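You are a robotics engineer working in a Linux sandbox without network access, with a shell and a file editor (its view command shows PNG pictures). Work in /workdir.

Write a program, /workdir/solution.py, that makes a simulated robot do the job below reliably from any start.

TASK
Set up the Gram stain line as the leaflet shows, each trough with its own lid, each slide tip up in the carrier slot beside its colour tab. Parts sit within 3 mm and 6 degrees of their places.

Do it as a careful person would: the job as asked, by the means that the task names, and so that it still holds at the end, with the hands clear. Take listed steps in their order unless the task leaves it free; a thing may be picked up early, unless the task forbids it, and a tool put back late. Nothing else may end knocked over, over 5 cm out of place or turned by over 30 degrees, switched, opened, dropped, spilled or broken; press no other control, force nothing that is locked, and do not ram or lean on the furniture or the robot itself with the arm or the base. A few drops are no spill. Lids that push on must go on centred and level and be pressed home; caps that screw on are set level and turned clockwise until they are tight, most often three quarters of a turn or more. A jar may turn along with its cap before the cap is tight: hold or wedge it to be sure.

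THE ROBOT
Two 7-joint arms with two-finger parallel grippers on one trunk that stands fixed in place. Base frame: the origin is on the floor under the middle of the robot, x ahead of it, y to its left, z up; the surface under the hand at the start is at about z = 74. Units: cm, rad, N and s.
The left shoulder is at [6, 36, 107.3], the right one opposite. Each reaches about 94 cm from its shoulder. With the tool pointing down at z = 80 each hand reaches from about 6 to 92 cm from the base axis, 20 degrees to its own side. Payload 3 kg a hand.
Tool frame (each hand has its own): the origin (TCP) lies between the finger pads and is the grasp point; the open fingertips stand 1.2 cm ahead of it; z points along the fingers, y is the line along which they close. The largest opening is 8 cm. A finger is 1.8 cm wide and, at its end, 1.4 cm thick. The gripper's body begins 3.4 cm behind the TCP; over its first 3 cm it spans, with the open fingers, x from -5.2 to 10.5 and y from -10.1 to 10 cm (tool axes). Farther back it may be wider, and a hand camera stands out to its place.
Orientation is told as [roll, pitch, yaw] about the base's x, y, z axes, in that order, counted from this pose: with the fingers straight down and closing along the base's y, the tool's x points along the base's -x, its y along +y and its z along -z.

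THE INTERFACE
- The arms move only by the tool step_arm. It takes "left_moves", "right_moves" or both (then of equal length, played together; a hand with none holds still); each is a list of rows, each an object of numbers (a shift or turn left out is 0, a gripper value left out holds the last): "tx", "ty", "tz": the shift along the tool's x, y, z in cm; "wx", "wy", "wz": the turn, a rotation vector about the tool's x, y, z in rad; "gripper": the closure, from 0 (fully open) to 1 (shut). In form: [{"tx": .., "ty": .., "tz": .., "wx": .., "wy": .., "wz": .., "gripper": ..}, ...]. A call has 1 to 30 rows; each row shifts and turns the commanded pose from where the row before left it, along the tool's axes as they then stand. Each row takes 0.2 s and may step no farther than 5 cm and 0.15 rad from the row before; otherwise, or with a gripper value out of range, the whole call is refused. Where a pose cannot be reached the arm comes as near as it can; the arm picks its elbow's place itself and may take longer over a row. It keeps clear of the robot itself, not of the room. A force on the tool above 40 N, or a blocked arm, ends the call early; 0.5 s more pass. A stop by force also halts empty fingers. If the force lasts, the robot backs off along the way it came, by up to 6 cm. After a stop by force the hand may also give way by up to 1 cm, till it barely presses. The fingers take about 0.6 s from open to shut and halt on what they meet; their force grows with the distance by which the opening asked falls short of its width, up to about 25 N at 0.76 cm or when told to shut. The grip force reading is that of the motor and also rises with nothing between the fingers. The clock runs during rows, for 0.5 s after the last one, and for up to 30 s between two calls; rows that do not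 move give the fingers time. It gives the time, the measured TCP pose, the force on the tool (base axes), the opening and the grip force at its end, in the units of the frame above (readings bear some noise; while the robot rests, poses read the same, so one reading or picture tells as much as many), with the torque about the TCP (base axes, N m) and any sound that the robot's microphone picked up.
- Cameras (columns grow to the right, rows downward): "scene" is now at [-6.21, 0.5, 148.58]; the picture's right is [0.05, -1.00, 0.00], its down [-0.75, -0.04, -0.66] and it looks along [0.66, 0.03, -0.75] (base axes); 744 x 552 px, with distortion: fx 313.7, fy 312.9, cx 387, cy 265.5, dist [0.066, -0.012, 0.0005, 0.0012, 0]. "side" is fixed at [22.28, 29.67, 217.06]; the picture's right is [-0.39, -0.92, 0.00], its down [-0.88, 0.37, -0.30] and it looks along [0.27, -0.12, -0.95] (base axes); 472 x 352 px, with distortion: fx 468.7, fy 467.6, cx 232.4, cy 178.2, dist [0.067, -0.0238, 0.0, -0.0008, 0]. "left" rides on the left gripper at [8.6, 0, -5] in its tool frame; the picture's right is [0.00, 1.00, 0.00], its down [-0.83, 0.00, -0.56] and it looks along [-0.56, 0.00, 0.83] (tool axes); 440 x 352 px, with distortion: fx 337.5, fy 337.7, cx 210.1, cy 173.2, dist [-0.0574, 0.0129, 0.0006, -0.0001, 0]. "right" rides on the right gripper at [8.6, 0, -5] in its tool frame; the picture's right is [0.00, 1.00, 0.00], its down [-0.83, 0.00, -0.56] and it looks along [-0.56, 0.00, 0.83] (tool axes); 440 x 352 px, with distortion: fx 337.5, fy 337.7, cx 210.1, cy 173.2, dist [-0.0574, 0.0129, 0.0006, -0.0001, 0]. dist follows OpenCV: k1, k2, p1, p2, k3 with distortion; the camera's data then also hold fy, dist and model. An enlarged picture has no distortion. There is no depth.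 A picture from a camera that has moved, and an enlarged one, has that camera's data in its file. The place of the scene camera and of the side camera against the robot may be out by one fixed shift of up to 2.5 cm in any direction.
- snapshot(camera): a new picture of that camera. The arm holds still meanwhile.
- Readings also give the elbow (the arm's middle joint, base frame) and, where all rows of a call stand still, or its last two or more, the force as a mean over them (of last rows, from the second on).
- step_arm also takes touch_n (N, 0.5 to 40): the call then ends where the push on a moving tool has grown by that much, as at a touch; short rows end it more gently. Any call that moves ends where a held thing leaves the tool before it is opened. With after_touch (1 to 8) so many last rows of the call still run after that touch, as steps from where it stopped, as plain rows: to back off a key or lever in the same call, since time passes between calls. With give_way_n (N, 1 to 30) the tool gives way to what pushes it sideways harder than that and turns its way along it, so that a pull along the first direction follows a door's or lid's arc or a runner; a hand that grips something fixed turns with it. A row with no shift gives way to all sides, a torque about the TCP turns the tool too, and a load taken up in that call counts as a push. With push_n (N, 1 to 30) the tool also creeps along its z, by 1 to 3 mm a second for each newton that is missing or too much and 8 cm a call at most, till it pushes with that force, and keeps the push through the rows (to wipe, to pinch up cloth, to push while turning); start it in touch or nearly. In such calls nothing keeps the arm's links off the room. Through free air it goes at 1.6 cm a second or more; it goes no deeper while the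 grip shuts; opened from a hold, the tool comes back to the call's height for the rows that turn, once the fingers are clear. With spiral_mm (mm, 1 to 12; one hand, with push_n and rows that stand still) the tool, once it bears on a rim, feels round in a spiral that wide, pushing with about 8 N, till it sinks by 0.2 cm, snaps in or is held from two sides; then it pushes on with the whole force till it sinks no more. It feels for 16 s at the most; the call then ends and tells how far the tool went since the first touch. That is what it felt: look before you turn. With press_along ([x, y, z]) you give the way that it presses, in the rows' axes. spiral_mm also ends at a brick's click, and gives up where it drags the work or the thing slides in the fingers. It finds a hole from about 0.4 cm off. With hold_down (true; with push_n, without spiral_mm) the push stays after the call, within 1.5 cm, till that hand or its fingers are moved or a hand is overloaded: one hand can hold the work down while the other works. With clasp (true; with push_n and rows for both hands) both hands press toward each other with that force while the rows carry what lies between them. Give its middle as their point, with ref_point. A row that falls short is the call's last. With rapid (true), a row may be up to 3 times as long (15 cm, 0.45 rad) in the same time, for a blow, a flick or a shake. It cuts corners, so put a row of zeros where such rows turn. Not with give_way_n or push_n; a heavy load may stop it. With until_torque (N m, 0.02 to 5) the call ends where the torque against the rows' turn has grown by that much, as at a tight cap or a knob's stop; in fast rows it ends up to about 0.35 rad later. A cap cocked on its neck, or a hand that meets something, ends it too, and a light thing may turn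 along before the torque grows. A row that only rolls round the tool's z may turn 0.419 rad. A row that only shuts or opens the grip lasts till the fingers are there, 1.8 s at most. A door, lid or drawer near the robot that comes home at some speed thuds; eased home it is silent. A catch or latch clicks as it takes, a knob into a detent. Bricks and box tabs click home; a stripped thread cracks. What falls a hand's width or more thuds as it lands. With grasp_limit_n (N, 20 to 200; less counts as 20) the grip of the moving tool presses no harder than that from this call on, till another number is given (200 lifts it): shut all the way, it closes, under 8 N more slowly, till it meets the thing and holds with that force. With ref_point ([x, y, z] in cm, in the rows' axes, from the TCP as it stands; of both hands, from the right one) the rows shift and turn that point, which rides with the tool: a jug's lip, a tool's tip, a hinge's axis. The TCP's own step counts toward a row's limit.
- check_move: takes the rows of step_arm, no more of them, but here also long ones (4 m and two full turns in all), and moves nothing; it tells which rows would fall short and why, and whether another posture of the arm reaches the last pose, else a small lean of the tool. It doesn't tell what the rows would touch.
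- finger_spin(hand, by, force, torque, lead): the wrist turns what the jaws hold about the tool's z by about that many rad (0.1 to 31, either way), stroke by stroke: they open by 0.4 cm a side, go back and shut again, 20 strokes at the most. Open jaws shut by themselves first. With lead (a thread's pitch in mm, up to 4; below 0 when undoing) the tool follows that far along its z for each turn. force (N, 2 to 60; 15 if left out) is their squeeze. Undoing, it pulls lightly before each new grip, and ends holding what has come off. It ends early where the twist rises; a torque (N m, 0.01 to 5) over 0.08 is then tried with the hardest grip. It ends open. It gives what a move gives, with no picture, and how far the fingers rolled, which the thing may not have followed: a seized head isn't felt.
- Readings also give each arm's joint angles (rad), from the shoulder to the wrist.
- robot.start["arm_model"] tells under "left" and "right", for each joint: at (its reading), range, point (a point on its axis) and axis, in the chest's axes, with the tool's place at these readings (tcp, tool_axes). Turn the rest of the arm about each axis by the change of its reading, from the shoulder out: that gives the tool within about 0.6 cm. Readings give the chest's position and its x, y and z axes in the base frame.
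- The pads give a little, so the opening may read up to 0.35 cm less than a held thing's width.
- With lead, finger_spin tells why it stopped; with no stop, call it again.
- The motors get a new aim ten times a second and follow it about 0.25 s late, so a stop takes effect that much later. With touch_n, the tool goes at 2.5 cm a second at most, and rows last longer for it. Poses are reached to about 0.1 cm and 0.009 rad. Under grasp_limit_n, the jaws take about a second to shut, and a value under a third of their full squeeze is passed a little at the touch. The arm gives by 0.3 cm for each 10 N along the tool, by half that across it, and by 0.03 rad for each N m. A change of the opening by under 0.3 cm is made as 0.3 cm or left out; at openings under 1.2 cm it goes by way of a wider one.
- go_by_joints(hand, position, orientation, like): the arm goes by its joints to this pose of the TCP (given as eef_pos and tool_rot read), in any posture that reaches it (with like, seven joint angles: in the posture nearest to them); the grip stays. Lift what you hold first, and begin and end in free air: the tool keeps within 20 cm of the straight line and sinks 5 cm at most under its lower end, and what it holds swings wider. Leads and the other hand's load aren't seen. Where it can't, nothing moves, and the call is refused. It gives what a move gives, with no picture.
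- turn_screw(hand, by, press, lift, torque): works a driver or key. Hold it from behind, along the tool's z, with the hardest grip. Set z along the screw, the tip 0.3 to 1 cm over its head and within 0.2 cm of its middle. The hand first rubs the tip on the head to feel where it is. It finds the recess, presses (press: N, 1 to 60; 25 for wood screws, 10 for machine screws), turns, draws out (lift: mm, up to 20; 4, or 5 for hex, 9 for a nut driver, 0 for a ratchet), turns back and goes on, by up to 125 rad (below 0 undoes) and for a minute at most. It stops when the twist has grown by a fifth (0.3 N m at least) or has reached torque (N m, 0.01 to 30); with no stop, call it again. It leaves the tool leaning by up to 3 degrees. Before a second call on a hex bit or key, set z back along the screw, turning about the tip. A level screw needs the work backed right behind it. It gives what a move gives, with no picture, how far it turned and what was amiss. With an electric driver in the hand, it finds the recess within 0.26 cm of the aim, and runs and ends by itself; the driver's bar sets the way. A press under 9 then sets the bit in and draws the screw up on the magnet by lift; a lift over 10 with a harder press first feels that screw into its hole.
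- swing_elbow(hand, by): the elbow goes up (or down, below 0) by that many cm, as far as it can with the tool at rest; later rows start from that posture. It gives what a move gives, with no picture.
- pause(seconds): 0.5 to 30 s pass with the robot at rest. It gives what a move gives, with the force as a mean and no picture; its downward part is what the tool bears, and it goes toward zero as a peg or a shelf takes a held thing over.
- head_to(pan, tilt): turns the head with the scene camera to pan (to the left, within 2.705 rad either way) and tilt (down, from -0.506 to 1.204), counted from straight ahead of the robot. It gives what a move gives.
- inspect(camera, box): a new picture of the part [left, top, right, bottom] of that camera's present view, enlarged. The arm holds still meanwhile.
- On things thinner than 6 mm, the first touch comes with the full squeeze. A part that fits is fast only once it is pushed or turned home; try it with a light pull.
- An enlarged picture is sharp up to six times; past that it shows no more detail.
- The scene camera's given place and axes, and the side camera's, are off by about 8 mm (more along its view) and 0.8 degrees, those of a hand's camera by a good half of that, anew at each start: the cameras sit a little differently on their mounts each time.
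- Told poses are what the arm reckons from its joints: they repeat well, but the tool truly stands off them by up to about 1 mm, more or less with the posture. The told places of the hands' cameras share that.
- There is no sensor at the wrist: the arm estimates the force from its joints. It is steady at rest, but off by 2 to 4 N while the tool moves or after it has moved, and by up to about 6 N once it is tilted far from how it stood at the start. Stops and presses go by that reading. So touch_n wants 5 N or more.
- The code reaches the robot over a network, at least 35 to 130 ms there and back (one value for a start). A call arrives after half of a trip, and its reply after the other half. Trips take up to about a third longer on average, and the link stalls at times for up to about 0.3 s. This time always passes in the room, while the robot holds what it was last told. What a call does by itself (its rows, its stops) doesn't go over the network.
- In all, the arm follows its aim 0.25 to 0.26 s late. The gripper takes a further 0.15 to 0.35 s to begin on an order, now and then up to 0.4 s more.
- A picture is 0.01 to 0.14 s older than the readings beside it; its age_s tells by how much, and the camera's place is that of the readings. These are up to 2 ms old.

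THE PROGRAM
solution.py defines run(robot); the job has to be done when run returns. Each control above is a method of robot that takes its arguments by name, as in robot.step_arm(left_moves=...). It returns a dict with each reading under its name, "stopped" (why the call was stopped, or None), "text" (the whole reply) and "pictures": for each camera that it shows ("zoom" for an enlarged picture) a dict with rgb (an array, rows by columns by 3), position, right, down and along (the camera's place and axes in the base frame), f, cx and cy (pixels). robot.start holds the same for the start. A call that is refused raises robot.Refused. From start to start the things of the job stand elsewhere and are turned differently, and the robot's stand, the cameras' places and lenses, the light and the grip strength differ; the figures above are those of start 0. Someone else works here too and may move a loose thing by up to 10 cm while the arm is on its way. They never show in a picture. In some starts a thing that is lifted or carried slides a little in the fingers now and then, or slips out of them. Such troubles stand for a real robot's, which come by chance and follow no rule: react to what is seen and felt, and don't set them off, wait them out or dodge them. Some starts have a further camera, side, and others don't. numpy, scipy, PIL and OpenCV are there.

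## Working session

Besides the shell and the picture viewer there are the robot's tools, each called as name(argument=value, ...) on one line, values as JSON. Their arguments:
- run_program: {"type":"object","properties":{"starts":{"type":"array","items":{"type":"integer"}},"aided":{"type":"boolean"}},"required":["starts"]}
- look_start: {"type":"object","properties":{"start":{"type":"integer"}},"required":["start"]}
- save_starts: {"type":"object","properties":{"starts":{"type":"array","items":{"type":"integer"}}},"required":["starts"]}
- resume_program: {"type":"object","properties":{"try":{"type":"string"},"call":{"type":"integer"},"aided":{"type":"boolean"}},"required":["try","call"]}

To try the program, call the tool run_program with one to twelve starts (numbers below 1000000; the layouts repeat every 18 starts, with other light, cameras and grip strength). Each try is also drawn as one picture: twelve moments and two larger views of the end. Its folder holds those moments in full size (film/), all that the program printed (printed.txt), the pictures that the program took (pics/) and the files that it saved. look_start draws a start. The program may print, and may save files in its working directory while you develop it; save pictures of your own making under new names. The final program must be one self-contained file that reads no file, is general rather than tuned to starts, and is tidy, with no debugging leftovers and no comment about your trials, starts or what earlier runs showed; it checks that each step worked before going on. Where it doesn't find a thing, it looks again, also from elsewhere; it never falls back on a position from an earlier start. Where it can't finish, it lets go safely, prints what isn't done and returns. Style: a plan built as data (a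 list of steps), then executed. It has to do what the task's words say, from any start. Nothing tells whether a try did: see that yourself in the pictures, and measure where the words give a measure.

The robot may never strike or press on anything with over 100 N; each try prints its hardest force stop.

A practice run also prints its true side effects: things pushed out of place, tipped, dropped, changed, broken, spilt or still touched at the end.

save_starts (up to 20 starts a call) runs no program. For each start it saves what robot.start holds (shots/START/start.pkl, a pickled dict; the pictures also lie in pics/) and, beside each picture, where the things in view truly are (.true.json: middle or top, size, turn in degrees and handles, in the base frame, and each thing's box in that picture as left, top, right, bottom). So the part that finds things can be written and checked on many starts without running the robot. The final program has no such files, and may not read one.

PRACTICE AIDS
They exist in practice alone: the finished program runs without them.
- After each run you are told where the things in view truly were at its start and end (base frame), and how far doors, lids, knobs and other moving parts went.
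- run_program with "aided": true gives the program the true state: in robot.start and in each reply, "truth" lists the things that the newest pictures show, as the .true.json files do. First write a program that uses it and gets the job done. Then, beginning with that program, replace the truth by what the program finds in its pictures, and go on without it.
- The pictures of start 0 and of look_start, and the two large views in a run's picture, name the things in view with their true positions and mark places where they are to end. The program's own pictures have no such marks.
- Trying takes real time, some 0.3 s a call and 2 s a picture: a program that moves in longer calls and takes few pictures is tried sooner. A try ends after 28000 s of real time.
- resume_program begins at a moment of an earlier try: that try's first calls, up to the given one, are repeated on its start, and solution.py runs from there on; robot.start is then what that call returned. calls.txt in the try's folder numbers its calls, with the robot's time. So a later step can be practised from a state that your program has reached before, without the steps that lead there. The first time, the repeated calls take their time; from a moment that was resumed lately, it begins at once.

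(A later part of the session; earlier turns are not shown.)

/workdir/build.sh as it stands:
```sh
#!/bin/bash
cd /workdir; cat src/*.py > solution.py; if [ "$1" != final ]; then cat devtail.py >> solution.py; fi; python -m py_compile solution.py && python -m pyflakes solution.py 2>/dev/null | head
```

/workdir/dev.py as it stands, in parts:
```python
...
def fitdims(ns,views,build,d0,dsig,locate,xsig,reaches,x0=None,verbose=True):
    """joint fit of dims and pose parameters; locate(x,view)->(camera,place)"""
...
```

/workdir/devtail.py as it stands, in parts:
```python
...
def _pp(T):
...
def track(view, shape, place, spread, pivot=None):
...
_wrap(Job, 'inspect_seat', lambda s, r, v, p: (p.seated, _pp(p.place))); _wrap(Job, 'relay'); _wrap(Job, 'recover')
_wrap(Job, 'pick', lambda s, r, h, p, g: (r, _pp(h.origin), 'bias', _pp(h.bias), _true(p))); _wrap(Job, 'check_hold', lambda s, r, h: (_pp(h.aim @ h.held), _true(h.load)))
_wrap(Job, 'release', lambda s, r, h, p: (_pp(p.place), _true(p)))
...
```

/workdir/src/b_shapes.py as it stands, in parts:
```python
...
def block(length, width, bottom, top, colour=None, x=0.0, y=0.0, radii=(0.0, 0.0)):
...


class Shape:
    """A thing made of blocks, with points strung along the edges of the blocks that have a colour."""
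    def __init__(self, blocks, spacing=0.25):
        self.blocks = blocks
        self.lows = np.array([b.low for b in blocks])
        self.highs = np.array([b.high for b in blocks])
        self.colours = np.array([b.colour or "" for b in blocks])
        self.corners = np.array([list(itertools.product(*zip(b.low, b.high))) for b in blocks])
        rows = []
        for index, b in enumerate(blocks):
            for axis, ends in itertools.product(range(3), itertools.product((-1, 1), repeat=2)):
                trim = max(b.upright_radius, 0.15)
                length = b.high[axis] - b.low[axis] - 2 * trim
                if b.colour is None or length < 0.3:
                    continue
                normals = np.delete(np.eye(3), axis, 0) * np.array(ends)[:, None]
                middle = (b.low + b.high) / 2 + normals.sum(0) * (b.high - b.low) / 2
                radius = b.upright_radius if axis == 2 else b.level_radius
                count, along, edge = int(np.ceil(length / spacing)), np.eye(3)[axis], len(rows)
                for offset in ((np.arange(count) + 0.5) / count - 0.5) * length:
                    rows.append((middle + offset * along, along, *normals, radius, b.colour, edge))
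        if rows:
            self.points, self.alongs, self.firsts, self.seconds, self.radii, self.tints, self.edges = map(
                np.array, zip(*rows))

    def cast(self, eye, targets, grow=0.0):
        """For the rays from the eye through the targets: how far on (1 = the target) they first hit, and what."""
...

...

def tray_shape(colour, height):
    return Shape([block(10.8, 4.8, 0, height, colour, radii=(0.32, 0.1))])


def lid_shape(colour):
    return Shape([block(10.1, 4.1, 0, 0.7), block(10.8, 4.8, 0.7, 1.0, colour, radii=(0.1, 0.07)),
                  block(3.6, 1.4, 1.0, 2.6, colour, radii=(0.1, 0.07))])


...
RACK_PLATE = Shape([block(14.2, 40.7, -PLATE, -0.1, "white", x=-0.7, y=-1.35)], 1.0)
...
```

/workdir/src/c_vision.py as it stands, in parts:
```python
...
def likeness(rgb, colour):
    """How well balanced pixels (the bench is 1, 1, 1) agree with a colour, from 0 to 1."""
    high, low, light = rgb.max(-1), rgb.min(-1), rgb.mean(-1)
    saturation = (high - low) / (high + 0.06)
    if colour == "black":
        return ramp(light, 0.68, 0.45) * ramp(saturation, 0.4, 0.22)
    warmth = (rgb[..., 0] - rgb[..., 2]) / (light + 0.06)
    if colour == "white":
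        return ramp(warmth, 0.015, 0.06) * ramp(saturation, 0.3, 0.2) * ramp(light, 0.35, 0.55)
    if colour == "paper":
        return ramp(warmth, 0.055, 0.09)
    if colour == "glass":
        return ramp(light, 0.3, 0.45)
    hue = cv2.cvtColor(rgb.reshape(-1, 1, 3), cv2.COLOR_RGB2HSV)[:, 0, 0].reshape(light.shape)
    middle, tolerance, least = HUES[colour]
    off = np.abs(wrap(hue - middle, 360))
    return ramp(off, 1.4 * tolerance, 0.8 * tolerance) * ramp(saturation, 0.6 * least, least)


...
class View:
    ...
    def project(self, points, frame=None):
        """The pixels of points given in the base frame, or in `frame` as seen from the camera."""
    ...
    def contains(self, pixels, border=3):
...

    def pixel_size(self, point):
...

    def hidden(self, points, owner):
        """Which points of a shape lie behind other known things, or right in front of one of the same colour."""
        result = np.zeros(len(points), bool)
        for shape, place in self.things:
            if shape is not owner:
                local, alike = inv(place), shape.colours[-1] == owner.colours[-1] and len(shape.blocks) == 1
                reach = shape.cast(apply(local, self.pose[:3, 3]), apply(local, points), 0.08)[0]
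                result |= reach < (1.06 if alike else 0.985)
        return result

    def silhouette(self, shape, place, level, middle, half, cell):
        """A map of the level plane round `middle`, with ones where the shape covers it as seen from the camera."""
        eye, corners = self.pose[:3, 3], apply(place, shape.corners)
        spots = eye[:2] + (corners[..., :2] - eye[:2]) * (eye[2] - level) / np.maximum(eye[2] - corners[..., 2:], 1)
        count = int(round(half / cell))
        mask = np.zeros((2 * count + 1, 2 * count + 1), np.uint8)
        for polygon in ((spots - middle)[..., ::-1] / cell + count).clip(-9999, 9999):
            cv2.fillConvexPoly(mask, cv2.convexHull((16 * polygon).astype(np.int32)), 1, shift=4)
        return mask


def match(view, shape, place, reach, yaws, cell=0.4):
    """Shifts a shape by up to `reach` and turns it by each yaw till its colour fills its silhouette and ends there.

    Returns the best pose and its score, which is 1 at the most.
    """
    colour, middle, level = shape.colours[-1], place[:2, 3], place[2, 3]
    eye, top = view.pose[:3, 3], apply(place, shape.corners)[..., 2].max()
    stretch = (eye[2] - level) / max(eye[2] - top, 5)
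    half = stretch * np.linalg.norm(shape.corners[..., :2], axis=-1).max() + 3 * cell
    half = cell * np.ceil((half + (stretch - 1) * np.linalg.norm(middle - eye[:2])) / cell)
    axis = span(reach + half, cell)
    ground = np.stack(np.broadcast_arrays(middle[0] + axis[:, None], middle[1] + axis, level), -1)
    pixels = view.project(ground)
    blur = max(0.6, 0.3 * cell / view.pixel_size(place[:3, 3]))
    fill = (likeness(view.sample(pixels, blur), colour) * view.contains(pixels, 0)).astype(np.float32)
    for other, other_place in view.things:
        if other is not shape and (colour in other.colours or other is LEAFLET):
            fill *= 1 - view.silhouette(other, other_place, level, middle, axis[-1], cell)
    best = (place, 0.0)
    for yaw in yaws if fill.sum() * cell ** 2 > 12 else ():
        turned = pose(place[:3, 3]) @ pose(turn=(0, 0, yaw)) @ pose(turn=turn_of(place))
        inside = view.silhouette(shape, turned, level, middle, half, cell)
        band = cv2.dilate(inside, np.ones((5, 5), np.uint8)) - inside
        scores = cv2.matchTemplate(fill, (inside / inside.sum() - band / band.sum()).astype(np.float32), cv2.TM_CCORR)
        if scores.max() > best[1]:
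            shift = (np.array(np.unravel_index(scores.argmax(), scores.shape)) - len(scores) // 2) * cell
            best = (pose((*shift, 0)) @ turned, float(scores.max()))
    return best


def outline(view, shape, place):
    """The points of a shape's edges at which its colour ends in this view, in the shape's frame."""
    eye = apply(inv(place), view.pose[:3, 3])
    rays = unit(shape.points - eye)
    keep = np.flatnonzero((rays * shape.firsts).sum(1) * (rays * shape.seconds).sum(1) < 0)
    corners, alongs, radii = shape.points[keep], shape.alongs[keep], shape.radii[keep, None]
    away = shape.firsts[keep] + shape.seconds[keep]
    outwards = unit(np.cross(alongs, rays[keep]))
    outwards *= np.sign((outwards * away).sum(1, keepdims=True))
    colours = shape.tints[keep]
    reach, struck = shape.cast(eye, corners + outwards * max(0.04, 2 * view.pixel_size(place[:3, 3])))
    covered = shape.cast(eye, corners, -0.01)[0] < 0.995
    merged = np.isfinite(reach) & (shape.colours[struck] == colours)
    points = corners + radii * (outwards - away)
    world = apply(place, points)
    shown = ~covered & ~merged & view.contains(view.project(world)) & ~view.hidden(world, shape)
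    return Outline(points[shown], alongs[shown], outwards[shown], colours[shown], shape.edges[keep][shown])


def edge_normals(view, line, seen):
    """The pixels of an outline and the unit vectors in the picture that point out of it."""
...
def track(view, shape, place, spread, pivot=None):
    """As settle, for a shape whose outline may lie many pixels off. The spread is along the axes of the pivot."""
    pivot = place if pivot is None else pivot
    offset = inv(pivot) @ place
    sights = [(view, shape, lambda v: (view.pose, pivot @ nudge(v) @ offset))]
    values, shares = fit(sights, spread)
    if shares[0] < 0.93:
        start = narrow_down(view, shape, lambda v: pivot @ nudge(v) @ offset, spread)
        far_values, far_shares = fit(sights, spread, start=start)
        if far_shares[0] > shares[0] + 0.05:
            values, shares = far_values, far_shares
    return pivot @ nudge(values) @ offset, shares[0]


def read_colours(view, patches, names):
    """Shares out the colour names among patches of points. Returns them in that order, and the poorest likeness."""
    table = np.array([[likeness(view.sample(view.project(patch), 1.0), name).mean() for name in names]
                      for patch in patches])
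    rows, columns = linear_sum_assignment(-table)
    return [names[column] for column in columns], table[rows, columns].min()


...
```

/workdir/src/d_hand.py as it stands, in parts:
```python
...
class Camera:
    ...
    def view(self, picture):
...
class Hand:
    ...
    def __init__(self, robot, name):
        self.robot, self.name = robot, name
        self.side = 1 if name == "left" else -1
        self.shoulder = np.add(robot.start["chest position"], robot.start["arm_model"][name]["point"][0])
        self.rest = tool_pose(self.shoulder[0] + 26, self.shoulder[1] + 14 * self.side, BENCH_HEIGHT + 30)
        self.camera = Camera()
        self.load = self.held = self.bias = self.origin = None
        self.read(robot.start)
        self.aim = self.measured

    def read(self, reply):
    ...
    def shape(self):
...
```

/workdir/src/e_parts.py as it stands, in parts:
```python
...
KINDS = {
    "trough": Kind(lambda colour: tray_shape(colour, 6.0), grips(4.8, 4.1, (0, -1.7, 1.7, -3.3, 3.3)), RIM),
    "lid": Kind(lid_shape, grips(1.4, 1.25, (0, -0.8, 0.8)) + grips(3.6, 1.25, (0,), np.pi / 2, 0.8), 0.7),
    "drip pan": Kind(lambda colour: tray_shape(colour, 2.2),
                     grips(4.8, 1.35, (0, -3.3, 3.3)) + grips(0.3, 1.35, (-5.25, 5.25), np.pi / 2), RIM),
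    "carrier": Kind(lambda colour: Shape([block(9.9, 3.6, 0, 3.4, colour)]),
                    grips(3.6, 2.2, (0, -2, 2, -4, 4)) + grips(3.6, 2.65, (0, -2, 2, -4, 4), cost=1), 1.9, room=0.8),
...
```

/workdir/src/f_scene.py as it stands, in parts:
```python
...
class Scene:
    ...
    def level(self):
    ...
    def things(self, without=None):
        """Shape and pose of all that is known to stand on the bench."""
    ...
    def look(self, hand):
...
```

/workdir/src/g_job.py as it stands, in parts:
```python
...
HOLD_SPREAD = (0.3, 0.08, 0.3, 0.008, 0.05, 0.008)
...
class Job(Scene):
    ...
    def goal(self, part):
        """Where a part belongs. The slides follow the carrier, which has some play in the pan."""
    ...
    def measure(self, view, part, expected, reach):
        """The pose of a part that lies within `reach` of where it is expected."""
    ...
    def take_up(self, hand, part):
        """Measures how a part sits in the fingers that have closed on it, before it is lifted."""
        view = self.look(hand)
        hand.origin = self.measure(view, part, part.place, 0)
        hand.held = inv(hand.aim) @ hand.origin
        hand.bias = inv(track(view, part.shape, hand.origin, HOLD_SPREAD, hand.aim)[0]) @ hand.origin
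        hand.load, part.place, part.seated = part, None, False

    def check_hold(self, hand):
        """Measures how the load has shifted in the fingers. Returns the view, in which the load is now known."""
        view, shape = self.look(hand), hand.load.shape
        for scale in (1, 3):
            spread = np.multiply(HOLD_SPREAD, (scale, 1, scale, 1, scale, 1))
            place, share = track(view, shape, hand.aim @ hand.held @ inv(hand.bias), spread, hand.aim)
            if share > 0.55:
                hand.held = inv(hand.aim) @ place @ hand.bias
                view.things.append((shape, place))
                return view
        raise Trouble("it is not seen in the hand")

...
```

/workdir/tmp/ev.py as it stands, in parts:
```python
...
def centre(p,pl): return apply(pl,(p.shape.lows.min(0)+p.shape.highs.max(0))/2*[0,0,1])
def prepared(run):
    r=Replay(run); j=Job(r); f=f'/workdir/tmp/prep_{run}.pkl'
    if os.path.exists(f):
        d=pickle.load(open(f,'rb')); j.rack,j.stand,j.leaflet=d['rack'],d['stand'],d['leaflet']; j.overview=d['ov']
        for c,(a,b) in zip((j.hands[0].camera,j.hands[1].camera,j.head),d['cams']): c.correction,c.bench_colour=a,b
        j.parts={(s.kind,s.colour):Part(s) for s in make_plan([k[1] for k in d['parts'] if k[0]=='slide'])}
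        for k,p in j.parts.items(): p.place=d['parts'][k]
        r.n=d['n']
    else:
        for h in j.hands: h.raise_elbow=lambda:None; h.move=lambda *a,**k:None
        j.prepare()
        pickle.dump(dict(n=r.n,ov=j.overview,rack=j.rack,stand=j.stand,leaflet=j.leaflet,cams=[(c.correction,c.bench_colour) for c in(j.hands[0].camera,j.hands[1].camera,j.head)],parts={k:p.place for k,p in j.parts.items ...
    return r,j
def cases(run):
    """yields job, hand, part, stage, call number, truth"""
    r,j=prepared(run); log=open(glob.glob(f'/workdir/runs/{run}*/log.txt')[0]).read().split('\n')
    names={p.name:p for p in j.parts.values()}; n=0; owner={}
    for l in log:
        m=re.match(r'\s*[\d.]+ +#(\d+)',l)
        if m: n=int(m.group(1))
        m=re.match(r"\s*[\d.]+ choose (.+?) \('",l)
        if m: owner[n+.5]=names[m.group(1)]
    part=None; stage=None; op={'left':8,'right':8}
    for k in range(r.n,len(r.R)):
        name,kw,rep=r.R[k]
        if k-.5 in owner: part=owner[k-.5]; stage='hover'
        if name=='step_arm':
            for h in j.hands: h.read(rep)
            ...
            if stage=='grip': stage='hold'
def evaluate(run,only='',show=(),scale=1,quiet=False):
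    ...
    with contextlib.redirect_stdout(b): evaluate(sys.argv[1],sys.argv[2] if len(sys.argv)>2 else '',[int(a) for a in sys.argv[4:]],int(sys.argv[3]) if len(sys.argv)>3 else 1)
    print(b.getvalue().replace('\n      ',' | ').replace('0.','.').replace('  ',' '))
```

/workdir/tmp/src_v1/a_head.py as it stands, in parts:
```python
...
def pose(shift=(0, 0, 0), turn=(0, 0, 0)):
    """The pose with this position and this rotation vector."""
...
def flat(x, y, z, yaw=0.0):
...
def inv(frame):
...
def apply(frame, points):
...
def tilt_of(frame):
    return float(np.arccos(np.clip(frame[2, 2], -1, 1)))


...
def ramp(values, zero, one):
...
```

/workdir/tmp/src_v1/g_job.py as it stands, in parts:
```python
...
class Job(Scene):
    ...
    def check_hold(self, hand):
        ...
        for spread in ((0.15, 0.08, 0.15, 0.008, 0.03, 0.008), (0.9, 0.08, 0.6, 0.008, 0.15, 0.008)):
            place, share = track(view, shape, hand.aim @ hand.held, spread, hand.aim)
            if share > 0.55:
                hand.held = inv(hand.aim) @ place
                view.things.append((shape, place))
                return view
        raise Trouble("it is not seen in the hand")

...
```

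View /workdir/tmp/m0.png

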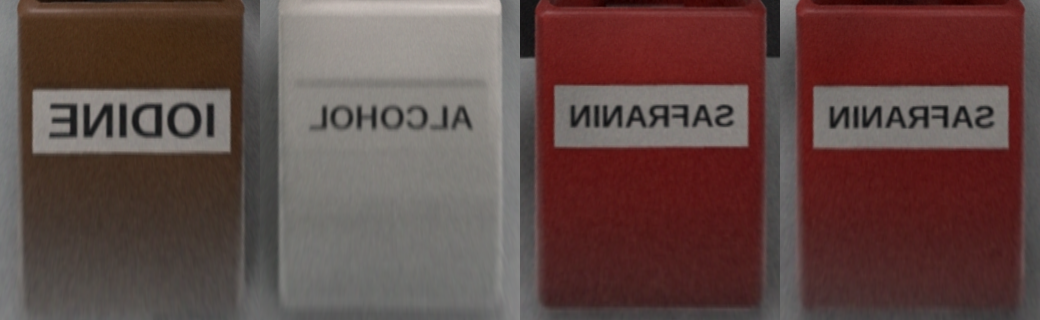

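```bash
cd /workdir; python - <<'E'
def sub(f,a,b,n=1):
    s=open(f).read(); assert s.count(a)>=1,(f,a); open(f,'w').write(s.replace(a,b) if n==0 else s.replace(a,b,n))
B='src/b_shapes.py'; C='src/c_vision.py'; G='src/g_job.py'; E='src/e_parts.py'; D='src/d_hand.py'
sub(B,'''def tray_shape(colour, height):
    return Shape([block(10.8, 4.8, 0, height, colour, radii=(0.32, 0.1))])
''','''def trough_shape(colour):
    labels = [block(0.02, 3.92, 3.2, 4.46, "label", x=x) for x in (-5.41, 5.41) if colour != "white"]
    return Shape(labels + [block(10.8, 4.8, 0, 6.0, colour, radii=(0.32, 0.1))])


def pan_shape(colour):
    return Shape([block(10.8, 4.8, 0, 2.2, colour, radii=(0.32, 0.1))])


def carrier_shape(colour):
    return Shape([block(9.9, 3.6, 0, 3.4, colour)])
''')
sub(B,'block(10.1, 4.1, 0, 0.7), block','block(10.1, 4.1, 0, 0.7, colour), block')
sub(B,'''        self.colours = np.array([b.colour or "" for b in blocks])
''','''        self.colours = np.array([b.colour or "" for b in blocks])
        self.colour = blocks[-1].colour
''')
sub(E,'lambda colour: tray_shape(colour, 6.0)','trough_shape')
sub(E,'lambda colour: tray_shape(colour, 2.2)','pan_shape')
sub(E,'lambda colour: Shape([block(9.9, 3.6, 0, 3.4, colour)])','carrier_shape')
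sub(C,'''    if colour == "glass":
''','''    if colour == "label":
        return ramp(saturation, 0.35, 0.2) * ramp(light, 0.3, 0.45)
    if colour == "glass":
''')
sub(C,'''local, alike = inv(place), shape.colours[-1] == owner.colours[-1] and len(shape.blocks) == 1''','''local, alike = inv(place), shape.colour == owner.colour and shape is not RACK_PLATE''')
sub(C,'colour, middle, level = shape.colours[-1],','colour, middle, level = shape.colour,')
sub(C,'shares[0] < 0.93','shares[0] < 0.85'); sub(C,'shares[0] + 0.05','shares[0] + 0.12')
sub(C,'''def read_colours(''','''def displacement(view, shape, first, second):
    """How many pixels the outline of a shape moves across itself between two poses, at its 15 % that move most."""
    line, camera = outline(view, shape, second), inv(view.pose)
    pixels, normals = edge_normals(view, line, camera @ second)
    return np.quantile(np.abs(((view.project(line.points, camera @ first) - pixels) * normals).sum(1)), 0.85)


def read_colours(''')
sub(G,'''        view = self.look(hand)
        hand.origin = self.measure(view, part, part.place, 0)
''','''        hand.origin = self.measure(self.look(hand), part, part.place, 0)
''')
sub(G,'''        hand.bias = inv(track(view, part.shape, hand.origin, HOLD_SPREAD, hand.aim)[0]) @ hand.origin
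''','')
sub(G,'''            place, share = track(view, shape, hand.aim @ hand.held @ inv(hand.bias), spread, hand.aim)
            if share > 0.55:
                hand.held = inv(hand.aim) @ place @ hand.bias
''','''            place, share = track(view, shape, hand.aim @ hand.held, spread, hand.aim)
            if share > 0.55:
                if displacement(view, shape, hand.aim @ hand.held, place) > 2.5:
                    hand.held = inv(hand.aim) @ place
''')
sub(D,'self.held = self.bias = self.origin','self.held = self.origin')
sub('src/a_head.py','float(np.arccos(np.clip(frame[2, 2], -1, 1)))','float(np.arctan2(np.hypot(*frame[:2, 2]), frame[2, 2]))')
sub('devtail.py',"'bias', _pp(h.bias), ","")
E
sed -i 's/for h in j.hands: h.raise_elbow=lambda:None; h.move=lambda \*a,\*\*k:None/for h in j.hands: h.raise_elbow=lambda:None; h.move=lambda *a,**k:None; h.can_follow=lambda w:True/' tmp/ev.py; rm tmp/prep_*; ./py tmp/ev.py 009_start1
```

```text
Traceback (most recent call last):
  File "/workdir/tmp/ev.py", line 77, in <module>
    with contextlib.redirect_stdout(b): evaluate(sys.argv[1],sys.argv[2] if len(sys.argv)>2 else '',[int(a) for a in sys.argv[4:]],int(sys.argv[3]) if len(sys.argv)>3 else 1)
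                                        ~~~~~~~~^^^^^^^^^^^^^^^^^^^^^^^^^^^^^^^^^^^^^^^^^^^^^^^^^^^^^^^^^^^^^^^^^^^^^^^^^^^^^^^^^^^^^^^^^^^^^^^^^^^^^^^^^^^^^^^^^^^^^^^^^^^^^^
  File "/workdir/tmp/ev.py", line 64, in evaluate
    if np.linalg.norm(pl[:2,3]-j.goal(part)[:2,3])<1 and pl[2,3]-j.goal(part)[2,3]<part.kind.entry+1.2: extra=' d%s'%np.round((j.drift(v,part)@j.goal(part)-j.goal(part))[:3,3],2)
                               ~~~~~~^^^^^^
  File "src", line 987, in goal
  File "src", line 762, in turned_like
TypeError: 'NoneType' object is not subscriptable
```

```bash
cd /workdir; sed -i 's/; h.can_follow=lambda w:True//' tmp/ev.py; rm tmp/prep_*; python - <<'E'
s=open('/workdir/tmp/ev.py').read()
s=s.replace("    with contextlib.redirect_stdout(b): evaluate(","    try:\n      with contextlib.redirect_stdout(b): evaluate(").replace("    print(b.getvalue()","    finally: print(b.getvalue()")
open('/workdir/tmp/ev.py','w').write(s)
E
./py tmp/ev.py 009_start1 2>&1 | cut -c1-420
```

```text
brown trough l | ho71 -.01 -.02 -.07 t0/0 s.73 | gr74 .06 -.01 -.06 t0/0 s.76 | ho76 .07 .02 -.02 t0/0 s.76 | ho78 .08 .07 -.02 t0/0 s.67 d[-.01 -.  .01] | se82 .09 -.02 -.13 t0/0 s.91 True
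white trough r | ho86 .00 .05 -.05 t0/0 s.91 | gr89 -.00 .13 -.07 t0/0 s.85 | ho91 -.01 -.03 -.10 t0/0 s.92 | ho93 .07 -.05 -.07 t0/0 s1.00 d[-.04 -.03 -.02] | se97 .04 .06 -.08 t0/0 s.98 True
red trough  l | ho102 .09 .04 -.06 t0/0 s.88 | gr105 .10 -.04 -.01 t0/0 s.74 | ho107 .20 .04 -.01 t0/0 s.85 | ho109 .15 .05 -.01 t0/0 s.89 d[ .  -.01 . ] | ho111 .22 .04 -.03 t2/2 s.87 d[.01 .02 .01] | ho114 .18 .05 -.06 t2/2 s.94 d[. . .] | ho116 .14 .01 -.01 t2/2 s.80 d[ .  -.01 .03] | ho118 .13 -.01 -.00 t2/2 s.82 d[ .01 .  -. ] | ho121 .11 .00 -.04 t8/8 s.88 d[-.02 -.02 . ] | ho123 .18 -.04 .01 t8/8 s.89 | ho125 
red trough  l | ho147 .05 .04 -.07 t0/0 s.82 | gr150 .12 -.00 -.04 t0/0 s.80 | ho152 .16 .00 -.06 t0/0 s.88 | ho154 .21 -.00 .01 t1/1 s.85 d[.05 .02 .01]
purple lid  l | hover158 TROUBLE it is not where it was
purple lid  l | ho161 .06 -.03 -.04 t0/0 s1.00 | gr164 .07 -.04 -.08 t0/0 s.99 | ho166 .05 .08 -.02 t0/0 s.73 | ho168 .11 .08 -.04 t0/0 s.81 d[-.01 .04 -.04] | se172 .13 .03 -.11 t1/0 s.91 True
brown lid   r | ho176 -.01 .03 -.05 t0/0 s1.00 | gr179 .03 .05 -.09 t0/0 s.98 | ho181 -.00 .01 .01 t1/1 s.82 | ho183 -.03 .02 -.06 t0/1 s.90 d[-.06 -.05 -.02] | se187 -.04 .04 -.11 t0/0 s.50 True
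white lid   l | ho192 -.03 .01 -.04 t0/0 s.96 | gr195 -.07 -.07 -.03 t0/0 s.94 | ho197 .04 -.09 -.03 t0/0 s.93 | ho199 .02 -.10 -.05 t2/2 s.94 d[ .06 -.08 -.01] | ho202 .05 -.09 .04 t1/1 s.98 d[ .08 -.15 -. ] | ho204 .04 -.03 -.08 t1/1 s.93 d[ .06 -.13 -.01] | ho206 -.03 -.05 -.00 t1/0 s.91 d[ .06 -.13 -.04] | ho209 .07 -.10 -.01 t0/0 s.98 d[ .08 -.18 -. ] | ho211 .07 -.06 -.00 t0/0 s.95 d[ .09 -.13 -.01] | ho213 .01
white lid   l | ho228 .03 .06 -.05 t0/0 s.99 | gr231 .05 -.03 -.01 t0/0 s.92 | ho233 .07 -.15 -.04 t0/0 s.91 | ho235 .00 -.11 .00 t1/0 s.96 d[-.07 -.03 -.01] | se239 -.00 -.14 .20 t0/0 s.44 False
red lid    r | ho248 -.01 .00 -.05 t0/0 s1.00 | gr251 .01 .03 -.08 t0/0 s.99 | ho253 -.00 .03 -.05 t0/0 s.87 | ho255 -.04 -.01 -.06 t0/1 s.82 d[-.03 -.03 -.03]
teal drip pan r | hover259 TROUBLE it is not where it was
teal drip pan r | ho262 -.03 .01 .00 t0/0 s.62 | gr265 -.03 .03 .02 t0/0 s.90 | ho267 -.00 .09 -.01 t3/2 s1.00 | ho269 .00 .02 -.02 t0/1 s.94 d[-.01 .04 -.01]
black carrier r | ho273 .39 -.53 .01 t0/0 s.61
black carrier r | ho277 .03 .02 -.05 t0/0 s.94 | gr280 -.02 .12 -.05 t0/0 s.82 | hold283 TROUBLE it is not seen in the hand
black carrier r | ho291 .06 -.14 .02 t0/0 s.83 | gr294 -.07 .07 -.00 t0/1 s.59 | ho296 -.07 -.04 -.01 t0/1 s.98 | ho298 -.03 .06 .01 t0/1 s.74 d[-.05 .01 -.05]
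white slide  r | ho302 -.17 .05 -.10 t2/2 s1.00

Traceback (most recent call last):
  File "/workdir/tmp/ev.py", line 78, in <module>
    with contextlib.redirect_stdout(b): evaluate(sys.argv[1],sys.argv[2] if len(sys.argv)>2 else '',[int(a) for a in sys.argv[4:]],int(sys.argv[3]) if len(sys.argv)>3 else 1)
                                        ~~~~~~~~^^^^^^^^^^^^^^^^^^^^^^^^^^^^^^^^^^^^^^^^^^^^^^^^^^^^^^^^^^^^^^^^^^^^^^^^^^^^^^^^^^^^^^^^^^^^^^^^^^^^^^^^^^^^^^^^^^^^^^^^^^^^^^
  File "/workdir/tmp/ev.py", line 64, in evaluate
    if np.linalg.norm(pl[:2,3]-j.goal(part)[:2,3])<1 and pl[2,3]-j.goal(part)[2,3]<part.kind.entry+1.2: extra=' d%s'%np.round((j.drift(v,part)@j.goal(part)-j.goal(part))[:3,3],2)
                               ~~~~~~^^^^^^
  File "src", line 987, in goal
  File "src", line 762, in turned_like
TypeError: 'NoneType' object is not subscriptable
```

```bash
cd /workdir; python - <<'E'
s=open('/workdir/tmp/ev.py').read()
s=s.replace("        if k-.5 in owner: part=owner[k-.5]; stage='hover'\n","        if name=='check_move':\n            for o in sorted(owner):\n                if o<k: part=owner.pop(o); stage='hover'\n")
s=s.replace("for k in range(r.n,len(r.R)):","for k in range(r.n+1,len(r.R)):")
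open('/workdir/tmp/ev.py','w').write(s)
E
cat > tmp/lab2.py <<'E'
from tmp.ev import *
for run in ('009_start1','009_start2'):
  V=[];P=[];idx=[];cols=[]
  for j,hand,part,stage,k,t in cases(run):
    if part.step.kind!='trough': break
    if part.step.colour=='white': continue
    if stage=='hover':
        v=j.look(hand)
        if part.place is None or np.linalg.norm(centre(part,part.place)-t['centre'])>1: part.place=flat(*t['centre'][:2],j.level(),np.radians(t['yaw']+90))
        try: part.place=j.measure(v,part,part.place,2.5)
        except Trouble: continue
        hv=v
    if stage=='grip':
        v=j.look(hand); pl=j.measure(v,part,part.place,0); v.things=v.things[-1:]; hv.things=hv.things[-1:]
        def build(d,c=part.step.colour): return Shape([block(0.02,d[3],d[1],d[2],'label',x=x) for x in(-d[0],d[0])]+[block(d[4],d[7],0,6,c,radii=(d[5],d[6]))])
        print(run,part.name,k)
        d,x=fitdims(globals(),[v,hv],build,[5.41,3.2,4.46,3.92,10.8,.32,.1,4.8],[.05,.1,.1,.1,0,.1,0,0],lambda x,w:(w.told@hand.camera.correction,pl@flat(x[0],x[1],x[2],x[3])@(flat(x[4],x[5],0,x[6]) if w is hv else np.eye(4))),[.2,.2,.05,.02,.03,.1,.02],(5,3,2,2),verbose=False)
        print('   ',d,x)
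    if stage=='seat': part.place,part.seated=j.goal(part),True
E
./py tmp/lab2.py;  ./py tmp/ev.py 009_start1 'red tr' 2 105 109 >/dev/null
```

```text
009_start1 purple trough 58
    [ 5.436  3.365  4.583  3.85  10.8    0.495  0.1    4.8  ] [-0.044 -0.022 -0.061 -0.001 -0.044  0.108 -0.   ]
009_start1 brown trough 74
    [ 5.408  3.322  4.525  3.869 10.8    0.502  0.1    4.8  ] [-0.044  0.035 -0.022  0.006 -0.039 -0.022 -0.004]
009_start1 red trough 105
    [ 5.458  3.359  4.57   3.848 10.8    0.417  0.1    4.8  ] [-0.046  0.002 -0.045  0.    -0.062 -0.025  0.004]
009_start1 red trough 150
    [ 5.441  3.345  4.552  3.849 10.8    0.41   0.1    4.8  ] [-0.047  0.005 -0.017  0.002 -0.028 -0.06  -0.   ]
009_start2 purple trough 54
    [ 5.421  3.334  4.518  3.856 10.8    0.463  0.1    4.8  ] [-0.034  0.003 -0.021 -0.001 -0.035  0.008 -0.003]
009_start2 brown trough 70
    [ 5.42   3.295  4.5    3.874 10.8    0.466  0.1    4.8  ] [-0.027  0.007 -0.006  0.001  0.033 -0.017  0.005]
009_start2 red trough 101
    [ 5.57   3.261  4.461  3.893 10.8    0.233  0.1    4.8  ] [ 0.141 -0.004 -0.008 -0.001 -0.016  0.015 -0.002]
009_start2 red trough 144
    [ 5.415  3.243  4.399  3.907 10.8    0.36   0.1    4.8  ] [-0.003  0.003 -0.004  0.001  0.008 -0.094 -0.004]
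```

View /workdir/tmp/m0.png

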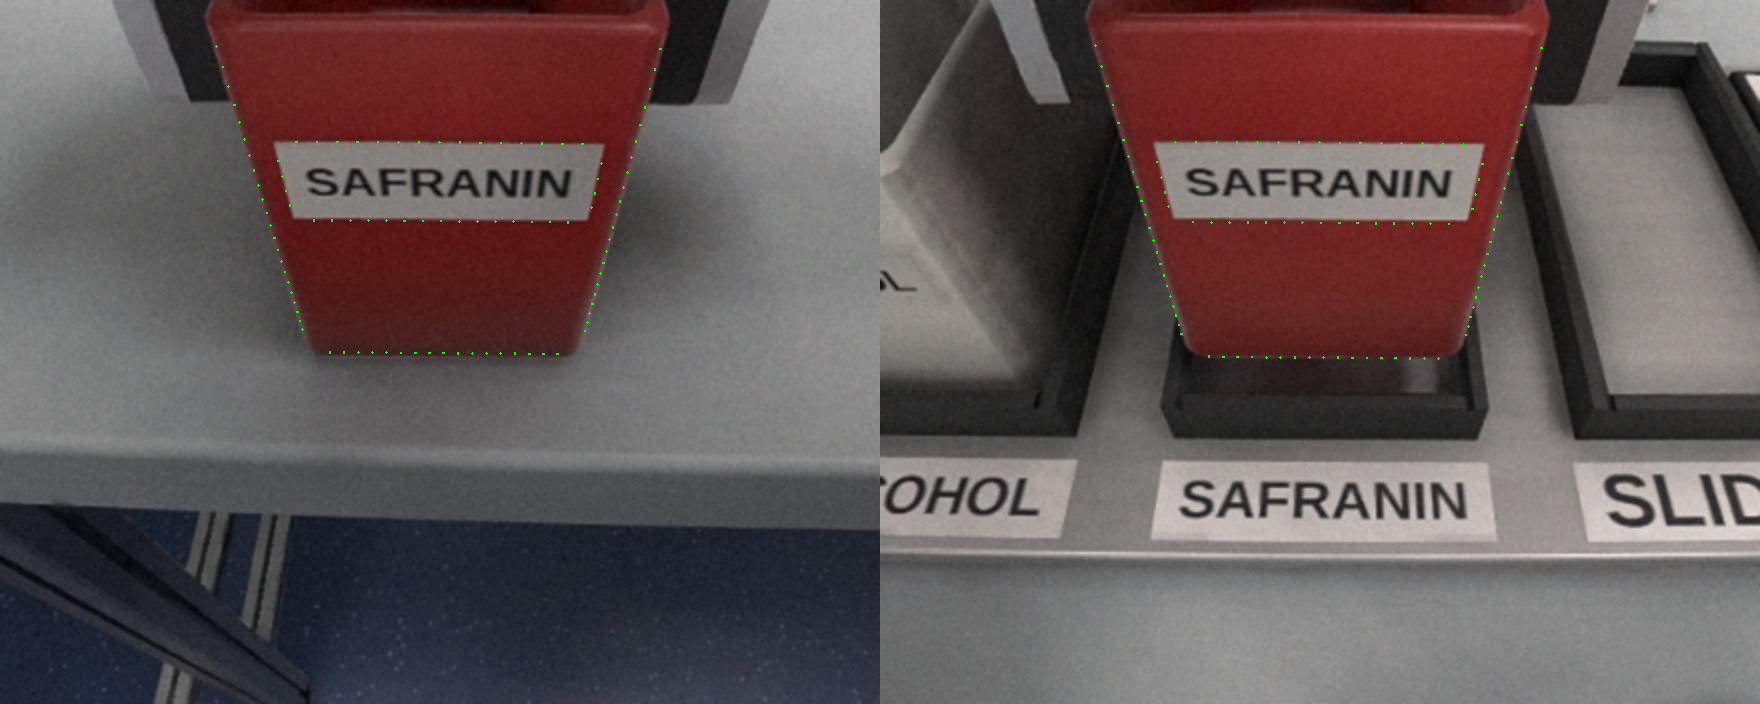

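```bash
cd /workdir; sed -i 's/block(0.02, 3.92, 3.2, 4.46, "label", x=x) for x in (-5.41, 5.41)/block(0.02, 3.86, 3.33, 4.53, "label", x=x) for x in (-5.42, 5.42)/; s/6.0, colour, radii=(0.32, 0.1)/6.0, colour, radii=(0.42, 0.1)/' src/b_shapes.py; ./py tmp/ev.py 009_start1 2>&1 | cut -c1-330 > tmp/e1.txt & ./py tmp/ev.py 009_start2 2>&1 | cut -c1-330 > tmp/e2.txt; wait; cat tmp/e1.txt tmp/e2.txt
```

```text
purple trough r | ho55 -.03 -.01 -.08 t0/0 s.76 | gr58 .01 .00 -.05 t0/0 s.74 | ho60 .04 -.03 -.13 t0/0 s.78 | ho62 .04 -.00 -.10 t1/1 s.86 d[-.05 .02 -.05] | se66 .04 -.03 -.16 t1/0 s.97 True
brown trough l | ho71 -.02 -.02 -.07 t0/0 s.80 | gr74 .01 -.02 -.05 t0/0 s.77 | ho76 .02 .02 -.01 t0/0 s.72 | ho78 .03 .07 -.01 t0/0 s.93 d[-.01 -.  .01] | se82 .07 -.03 -.12 t0/0 s.95 True
white trough r | ho86 .04 .00 -.03 t0/0 s.89 | gr89 .04 .08 -.07 t0/0 s.80 | ho91 -.07 -.04 -.10 t0/0 s.93 | ho93 .01 -.05 -.07 t0/0 s1.00 d[-.04 -.03 -.02] | se97 -.02 .05 -.04 t0/0 s.97 True
red trough  l | ho102 .06 .04 -.05 t0/0 s.90 | gr105 .02 -.03 -.02 t0/0 s.92 | ho107 .12 .05 -.01 t0/0 s.95 | ho109 .07 .05 -.01 t0/0 s.97 d[ .  -.01 . ] | ho111 .15 .04 -.04 t2/2 s.98 d[.01 .02 .01] | ho114 .11 .05 -.07 t2/2 s.97 d[. . .] | ho116 .07 .02 -.02 t2/2 s.98 d[ .  -.01 .03] | ho118 .05 -.01 -.01 t2/2 s.90 d[ .01 .  -
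red trough  l | ho147 .03 .04 -.06 t0/0 s.86 | gr150 .05 -.00 -.04 t0/0 s.95 | ho152 .09 .01 -.05 t0/0 s.94 | ho154 .15 .00 .02 t1/1 s.93 d[.05 .02 .01] | se158 .10 .04 -.07 t0/0 s.98 True
purple lid  l | ho161 .06 -.03 -.04 t0/0 s1.00 | gr164 .07 -.04 -.08 t0/0 s.99 | ho166 .05 .08 -.02 t0/0 s.73 | ho168 .11 .08 -.04 t0/0 s.81 d[-.07 .08 -.06] | se172 -.03 .05 -.01 t0/0 s.85 True
brown lid   r | ho176 -.01 .03 -.05 t0/0 s1.00 | gr179 .03 .05 -.09 t0/0 s.98 | ho181 -.00 .01 .01 t1/1 s.82 | ho183 -.03 .02 -.06 t0/1 s.90 d[-.07 -.04 -.03] | se187 -.07 .06 -.00 t0/0 s.00 False
white lid   l | ho192 -.03 .01 -.04 t0/0 s.96 | gr195 -.07 -.07 -.03 t0/0 s.94 | ho197 .04 -.09 -.03 t0/0 s.93 | ho199 .02 -.10 -.05 t2/2 s.94 d[ .05 -.02 -.01] | ho202 .05 -.09 .04 t1/1 s.98 d[ .08 -.08 -.01] | ho204 .04 -.03 -.08 t1/1 s.93 d[ .06 -.07 -.01] | ho206 -.03 -.05 -.00 t1/0 s.91 d[ .04 -.09 -.02] | ho209 .07 -.10 -.
white lid   l | ho228 .03 .06 -.05 t0/0 s.99 | gr231 .05 -.03 -.01 t0/0 s.92 | ho233 .07 -.15 -.04 t0/0 s.91 | ho235 .00 -.11 .00 t1/0 s.96 d[-.07 .03 -.02] | se239 -.02 -.12 .17 t0/0 s.41 False
red lid    r | ho248 -.01 .00 -.05 t0/0 s1.00 | gr251 .01 .03 -.08 t0/0 s.99 | ho253 -.00 .03 -.05 t0/0 s.87 | ho255 -.04 -.01 -.06 t0/1 s.82 d[-.04 -.02 -.02] | se259 -.12 -.02 -.04 t0/0 s.60 True
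teal drip pan r | ho262 -.03 .01 .00 t0/0 s.62 | gr265 -.03 .03 .02 t0/0 s.90 | ho267 -.00 .09 -.01 t3/2 s1.00 | ho269 .00 .02 -.02 t0/1 s.94 d[-.01 .04 -.01] | se273 -.08 .11 -.08 t0/0 s.93 True
black carrier r | ho277 .21 -.49 .01 t0/0 s.63 | gr280 -.02 .11 -.05 t0/0 s.82 | hold283 TROUBLE it is not seen in the hand
black carrier r | ho291 .06 -.14 .02 t0/0 s.83 | gr294 -.07 .07 -.00 t0/1 s.59 | ho296 -.07 -.04 -.01 t0/1 s.98 | ho298 -.03 .06 .01 t0/1 s.74 d[-.05 -.01 -.04] | se302 -.14 .01 -.07 t0/0 s.86 True
white slide  r | ho305 -.13 .02 -.04 t2/2 s.92 | gr308 -.10 .04 -.08 t2/2 s.93 | ho310 -.08 .05 -.10 t0/1 s.98 | ho312 -.08 -.04 -.05 t0/1 s.99 d[-.06 -.02 .01] | se316 -.12 .01 -.05 t1/0 s1.00 True
orange slide r | ho319 .04 .06 -.03 t1/2 s.96 | gr322 .01 .02 -.06 t1/2 s1.00 | ho324 -.04 .02 -.03 t2/2 s.98 | ho326 .00 -.03 -.07 t0/0 s.98 d[-.  .02 .01] | se330 .02 -.03 -.08 t1/1 s1.00 True
yellow slide r | ho333 -.04 .06 -.06 t3/2 s.90 | gr336 -.00 .05 -.06 t3/3 s.96 | ho338 -.04 .07 -.05 t0/0 s.96 | ho340 .02 .02 -.03 t1/0 s.96 d[-.  .01 . ] | se344 -.04 .06 -.00 t0/0 s1.00 True
blue slide  r | ho347 -.05 .08 -.03 t2/2 s.93 | gr350 -.06 .03 -.05 t2/2 s1.00 | ho352 -.02 .06 -.07 t0/1 s.93 | ho354 -.04 .05 -.04 t1/0 s.98 d[-.1 -.  . ] | se358 -.13 .02 .05 t0/0 s1.00 True
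pink slide  l | ho363 .14 .05 -.00 t1/2 s.98 | gr366 .08 .03 .01 t1/3 s.95 | ho368 .09 .03 -.02 t0/2 s.99 | ho370 .02 -.02 -.02 t1/0 s.97 d[.15 .01 .01] | se374 -.02 .03 .04 t0/0 s1.00 True
green slide  r | ho379 -.05 .04 -.03 t1/2 s.97 | gr382 .04 -.01 -.03 t1/3 s.93 | ho384 -.09 .09 .02 t2/2 s.97 | ho386 -.09 -.01 -.04 t0/0 s.97 d[ .09 -.01 .01] | se390 -.12 .05 .03 t0/0 s1.00 True

purple trough r | ho51 -.04 -.02 -.10 t0/0 s.92 | gr54 .00 .02 -.15 t0/0 s.79 | ho56 .05 -.03 -.15 t0/0 s.85 | ho58 -.01 -.03 -.10 t0/0 s.85 d[-.02 -.1 -.03] | se62 .06 -.04 -.15 t0/0 s.99 True
brown trough l | ho67 .11 .12 -.06 t0/0 s.80 | gr70 .03 .14 -.09 t0/0 s.79 | ho72 .04 .12 -.07 t0/0 s.77 | ho74 -.01 .07 -.13 t0/0 s.88 d[-.02 -.  .01] | se78 .05 .09 -.09 t0/0 s.95 True
white trough r | ho82 -.04 -.05 -.05 t0/0 s.87 | gr85 -.02 -.03 -.12 t0/0 s.95 | ho87 -.03 .03 -.07 t1/1 s.98 | ho89 .00 -.05 -.13 t0/0 s.99 d[-.04 -.13 -.06] | se93 -.04 -.05 -.13 t0/0 s.98 True
red trough  l | ho98 -.03 .09 -.08 t0/0 s.94 | gr101 -.03 .09 -.06 t0/0 s.80 | ho103 -.01 .14 -.05 t0/0 s.82 | ho105 .01 .11 -.13 t0/0 s.90 d[-.04 .01 . ] | ho107 -.01 .11 -.04 t1/1 s.87 d[-.04 -.02 .02] | ho110 .03 .07 -.11 t2/1 s.86 d[-.02 -.  .01] | ho112 .07 .09 -.05 t2/1 s.86 d[-.03 .  .01] | ho115 .05 .16 -.04 t1/0 s.84 d[
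red trough  l | ho141 -.05 .05 -.03 t0/0 s1.00 | gr144 .00 .13 -.08 t0/0 s.87 | hold147 TROUBLE it is not seen in the hand
purple lid  l | ho157 .00 .11 -.05 t0/0 s1.00 | gr160 .06 .16 -.10 t0/0 s1.00 | ho162 .07 .14 -.08 t0/0 s.90 | ho164 .04 .08 -.09 t0/0 s.85 d[-.03 -.03 -.06] | se168 -.10 .07 -.05 t0/0 s.90 True
brown lid   r | ho173 -.03 -.06 -.06 t0/0 s.99 | gr176 -.00 -.06 -.13 t0/0 s1.00 | ho178 .05 -.01 -.19 t0/0 s.91 | ho180 .00 .02 -.17 t0/0 s.87 d[-.03 -.11 -.02] | se184 -.01 .02 -.08 t0/0 s1.00 True
white lid   l | ho189 .09 .14 -.03 t0/0 s1.00 | gr192 .03 .10 -.06 t0/0 s1.00 | ho194 -.05 .11 -.05 t0/0 s.93 | ho196 .03 .09 -.02 t0/1 s.98 d[-.04 -.03 .01] | se200 .01 .06 -.02 t0/0 s.90 True
teal drip pan l | ho203 .04 .07 -.07 t0/0 s.98 | gr206 .03 .18 -.01 t0/0 s1.00 | ho208 .04 .05 .01 t0/0 s.98 | ho210 .06 .09 .06 t0/0 s.97 d[-.04 -.01 -.02] | se214 .08 .09 -.11 t0/0 s.94 True
black carrier r | ho218 .03 -.02 -.07 t0/0 s1.00 | gr221 .00 -.04 -.10 t0/0 s.87 | ho223 .03 -.02 -.07 t0/0 s.84 | ho225 .07 -.03 -.16 t0/0 s.79 d[-.04 -.11 -.08] | se229 -.05 -.05 -.11 t0/0 s.96 True
white slide  r | ho232 -.09 -.06 -.06 t2/2 s.94 | gr235 -.01 -.03 -.12 t3/2 s.96 | ho237 .06 .00 -.07 t0/1 s.95 | ho239 -.01 -.08 -.09 t1/1 s.98 d[-.06 -.14 -. ] | se243 .04 -.03 -.08 t0/0 s1.00 True
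orange slide l | ho248 .13 .12 -.01 t1/2 s.98 | gr251 .08 .07 -.03 t1/3 s.92 | ho253 .05 .15 -.11 t0/2 s1.00 | ho255 .05 .11 -.01 t1/0 s.94 d[-.  .02 .01] | se259 .03 .06 -.04 t0/0 s1.00 True
yellow slide l | ho262 -.01 .11 -.04 t2/2 s.90 | gr265 -.01 .14 -.06 t3/2 s.97 | ho267 .08 .13 -.13 t1/0 s.99 | ho269 .02 .11 -.09 t0/0 s.96 d[-.02 .01 .01] | se273 -.02 .13 .03 t0/0 s1.00 True
blue slide  r | ho277 .04 -.05 -.04 t2/2 s.88 | gr280 .08 -.07 -.08 t1/3 s.95 | ho282 .03 -.05 -.14 t0/2 s.96 | ho284 .04 -.00 -.15 t1/0 s.97 d[-.07 -.13 . ] | se288 -.02 -.03 -.08 t0/1 s1.00 True
pink slide  l | ho292 .06 .11 -.01 t2/2 s.91 | gr295 .08 .15 -.04 t2/2 s.98 | ho297 .04 .09 -.03 t1/1 s1.00 | ho299 .07 .12 -.04 t1/0 s.99 d[-.08 -.01 .01] | se303 -.07 .13 -.01 t0/0 s.99 True
green slide  r | ho308 .06 -.04 -.04 t1/2 s.92 | gr311 .06 -.02 -.09 t1/2 s1.00 | ho313 -.02 -.08 -.07 t0/2 s.95 | ho315 .05 -.06 -.13 t2/0 s.99 d[-.09 -.08 -. ] | se319 -.03 -.07 -.07 t1/1 s1.00 True
```

```bash
cd /workdir; python - <<'E'
def sub(f,a,b,n=1):
    s=open(f).read(); assert s.count(a)>=1,(f,a); open(f,'w').write(s.replace(a,b) if n==0 else s.replace(a,b,n))
C='src/c_vision.py'
s=open(C).read(); a=s.index('    def hidden(self'); b=s.index('    def silhouette(')
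s=s[:a]+'''    def hidden(self, points, beside, owner):
        """Which points on a shape's edges lie behind other known things, or have one of their colour right beside."""
        result = np.zeros(len(points), bool)
        for shape, place in self.things:
            if shape is not owner:
                local = inv(place)
                eye = apply(local, self.pose[:3, 3])
                result |= shape.cast(eye, apply(local, points), 0.08)[0] < 0.985
                if shape.colour == owner.colour and shape is not RACK_PLATE:
                    result |= shape.cast(eye, apply(local, beside))[0] < 1.06
        return result

'''+s[b:]
open(C,'w').write(s)
sub(C,'''    reach, struck = shape.cast(eye, corners + outwards * max(0.04, 2 * view.pixel_size(place[:3, 3])))
''','''    beside = corners + outwards * max(0.04, 2 * view.pixel_size(place[:3, 3]))
    reach, struck = shape.cast(eye, beside)
''')
sub(C,'''    shown = ~covered & ~merged & view.contains(view.project(world)) & ~view.hidden(world, shape)
''','''    shown = ~covered & ~merged & view.contains(view.project(world)) & ~view.hidden(world, apply(place, beside), shape)
''')
E
./py tmp/ev.py 009_start1 ' ' 1 187 239 259 262 277 294 | grep -o "^[a-z]* [a-z]*\|se[0-9]* [^|]*" | tr '\n' ' '
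```

```text
purple trough se66 .04 -.03 -.16 t1/0 s.97 True brown trough se82 .07 -.03 -.12 t0/0 s.95 True white trough se97 -.02 .05 -.04 t0/0 s.97 True red trough red trough se158 .10 .04 -.07 t0/0 s.98 True purple lid se172 .03 .03 -.08 t0/0 s1.00 True brown lid se187 -.04 .05 -.13 t0/0 s.89 True white lid white lid se239 -.02 .11 .14 t0/0 s1.00 True red lid se259 -.06 .01 -.13 t0/0 s1.00 True teal drip se273 -.08 .11 -.08 t0/0 s.93 True black carrier black carrier se302 -.14 .01 -.07 t0/0 s.86 True white slide se316 -.12 .01 -.05 t1/0 s1.00 True orange slide se330 .02 -.03 -.08 t1/1 s1.00 True yellow slide se344 -.04 .06 -.00 t0/0 s1.00 True blue slide se358 -.13 .02 .05 t0/0 s1.00 True pink slide se374 -.02 .03 .04 t0/0 s1.00 True green slide se390 -.12 .05 .03 t0/0 s1.00 True 
```

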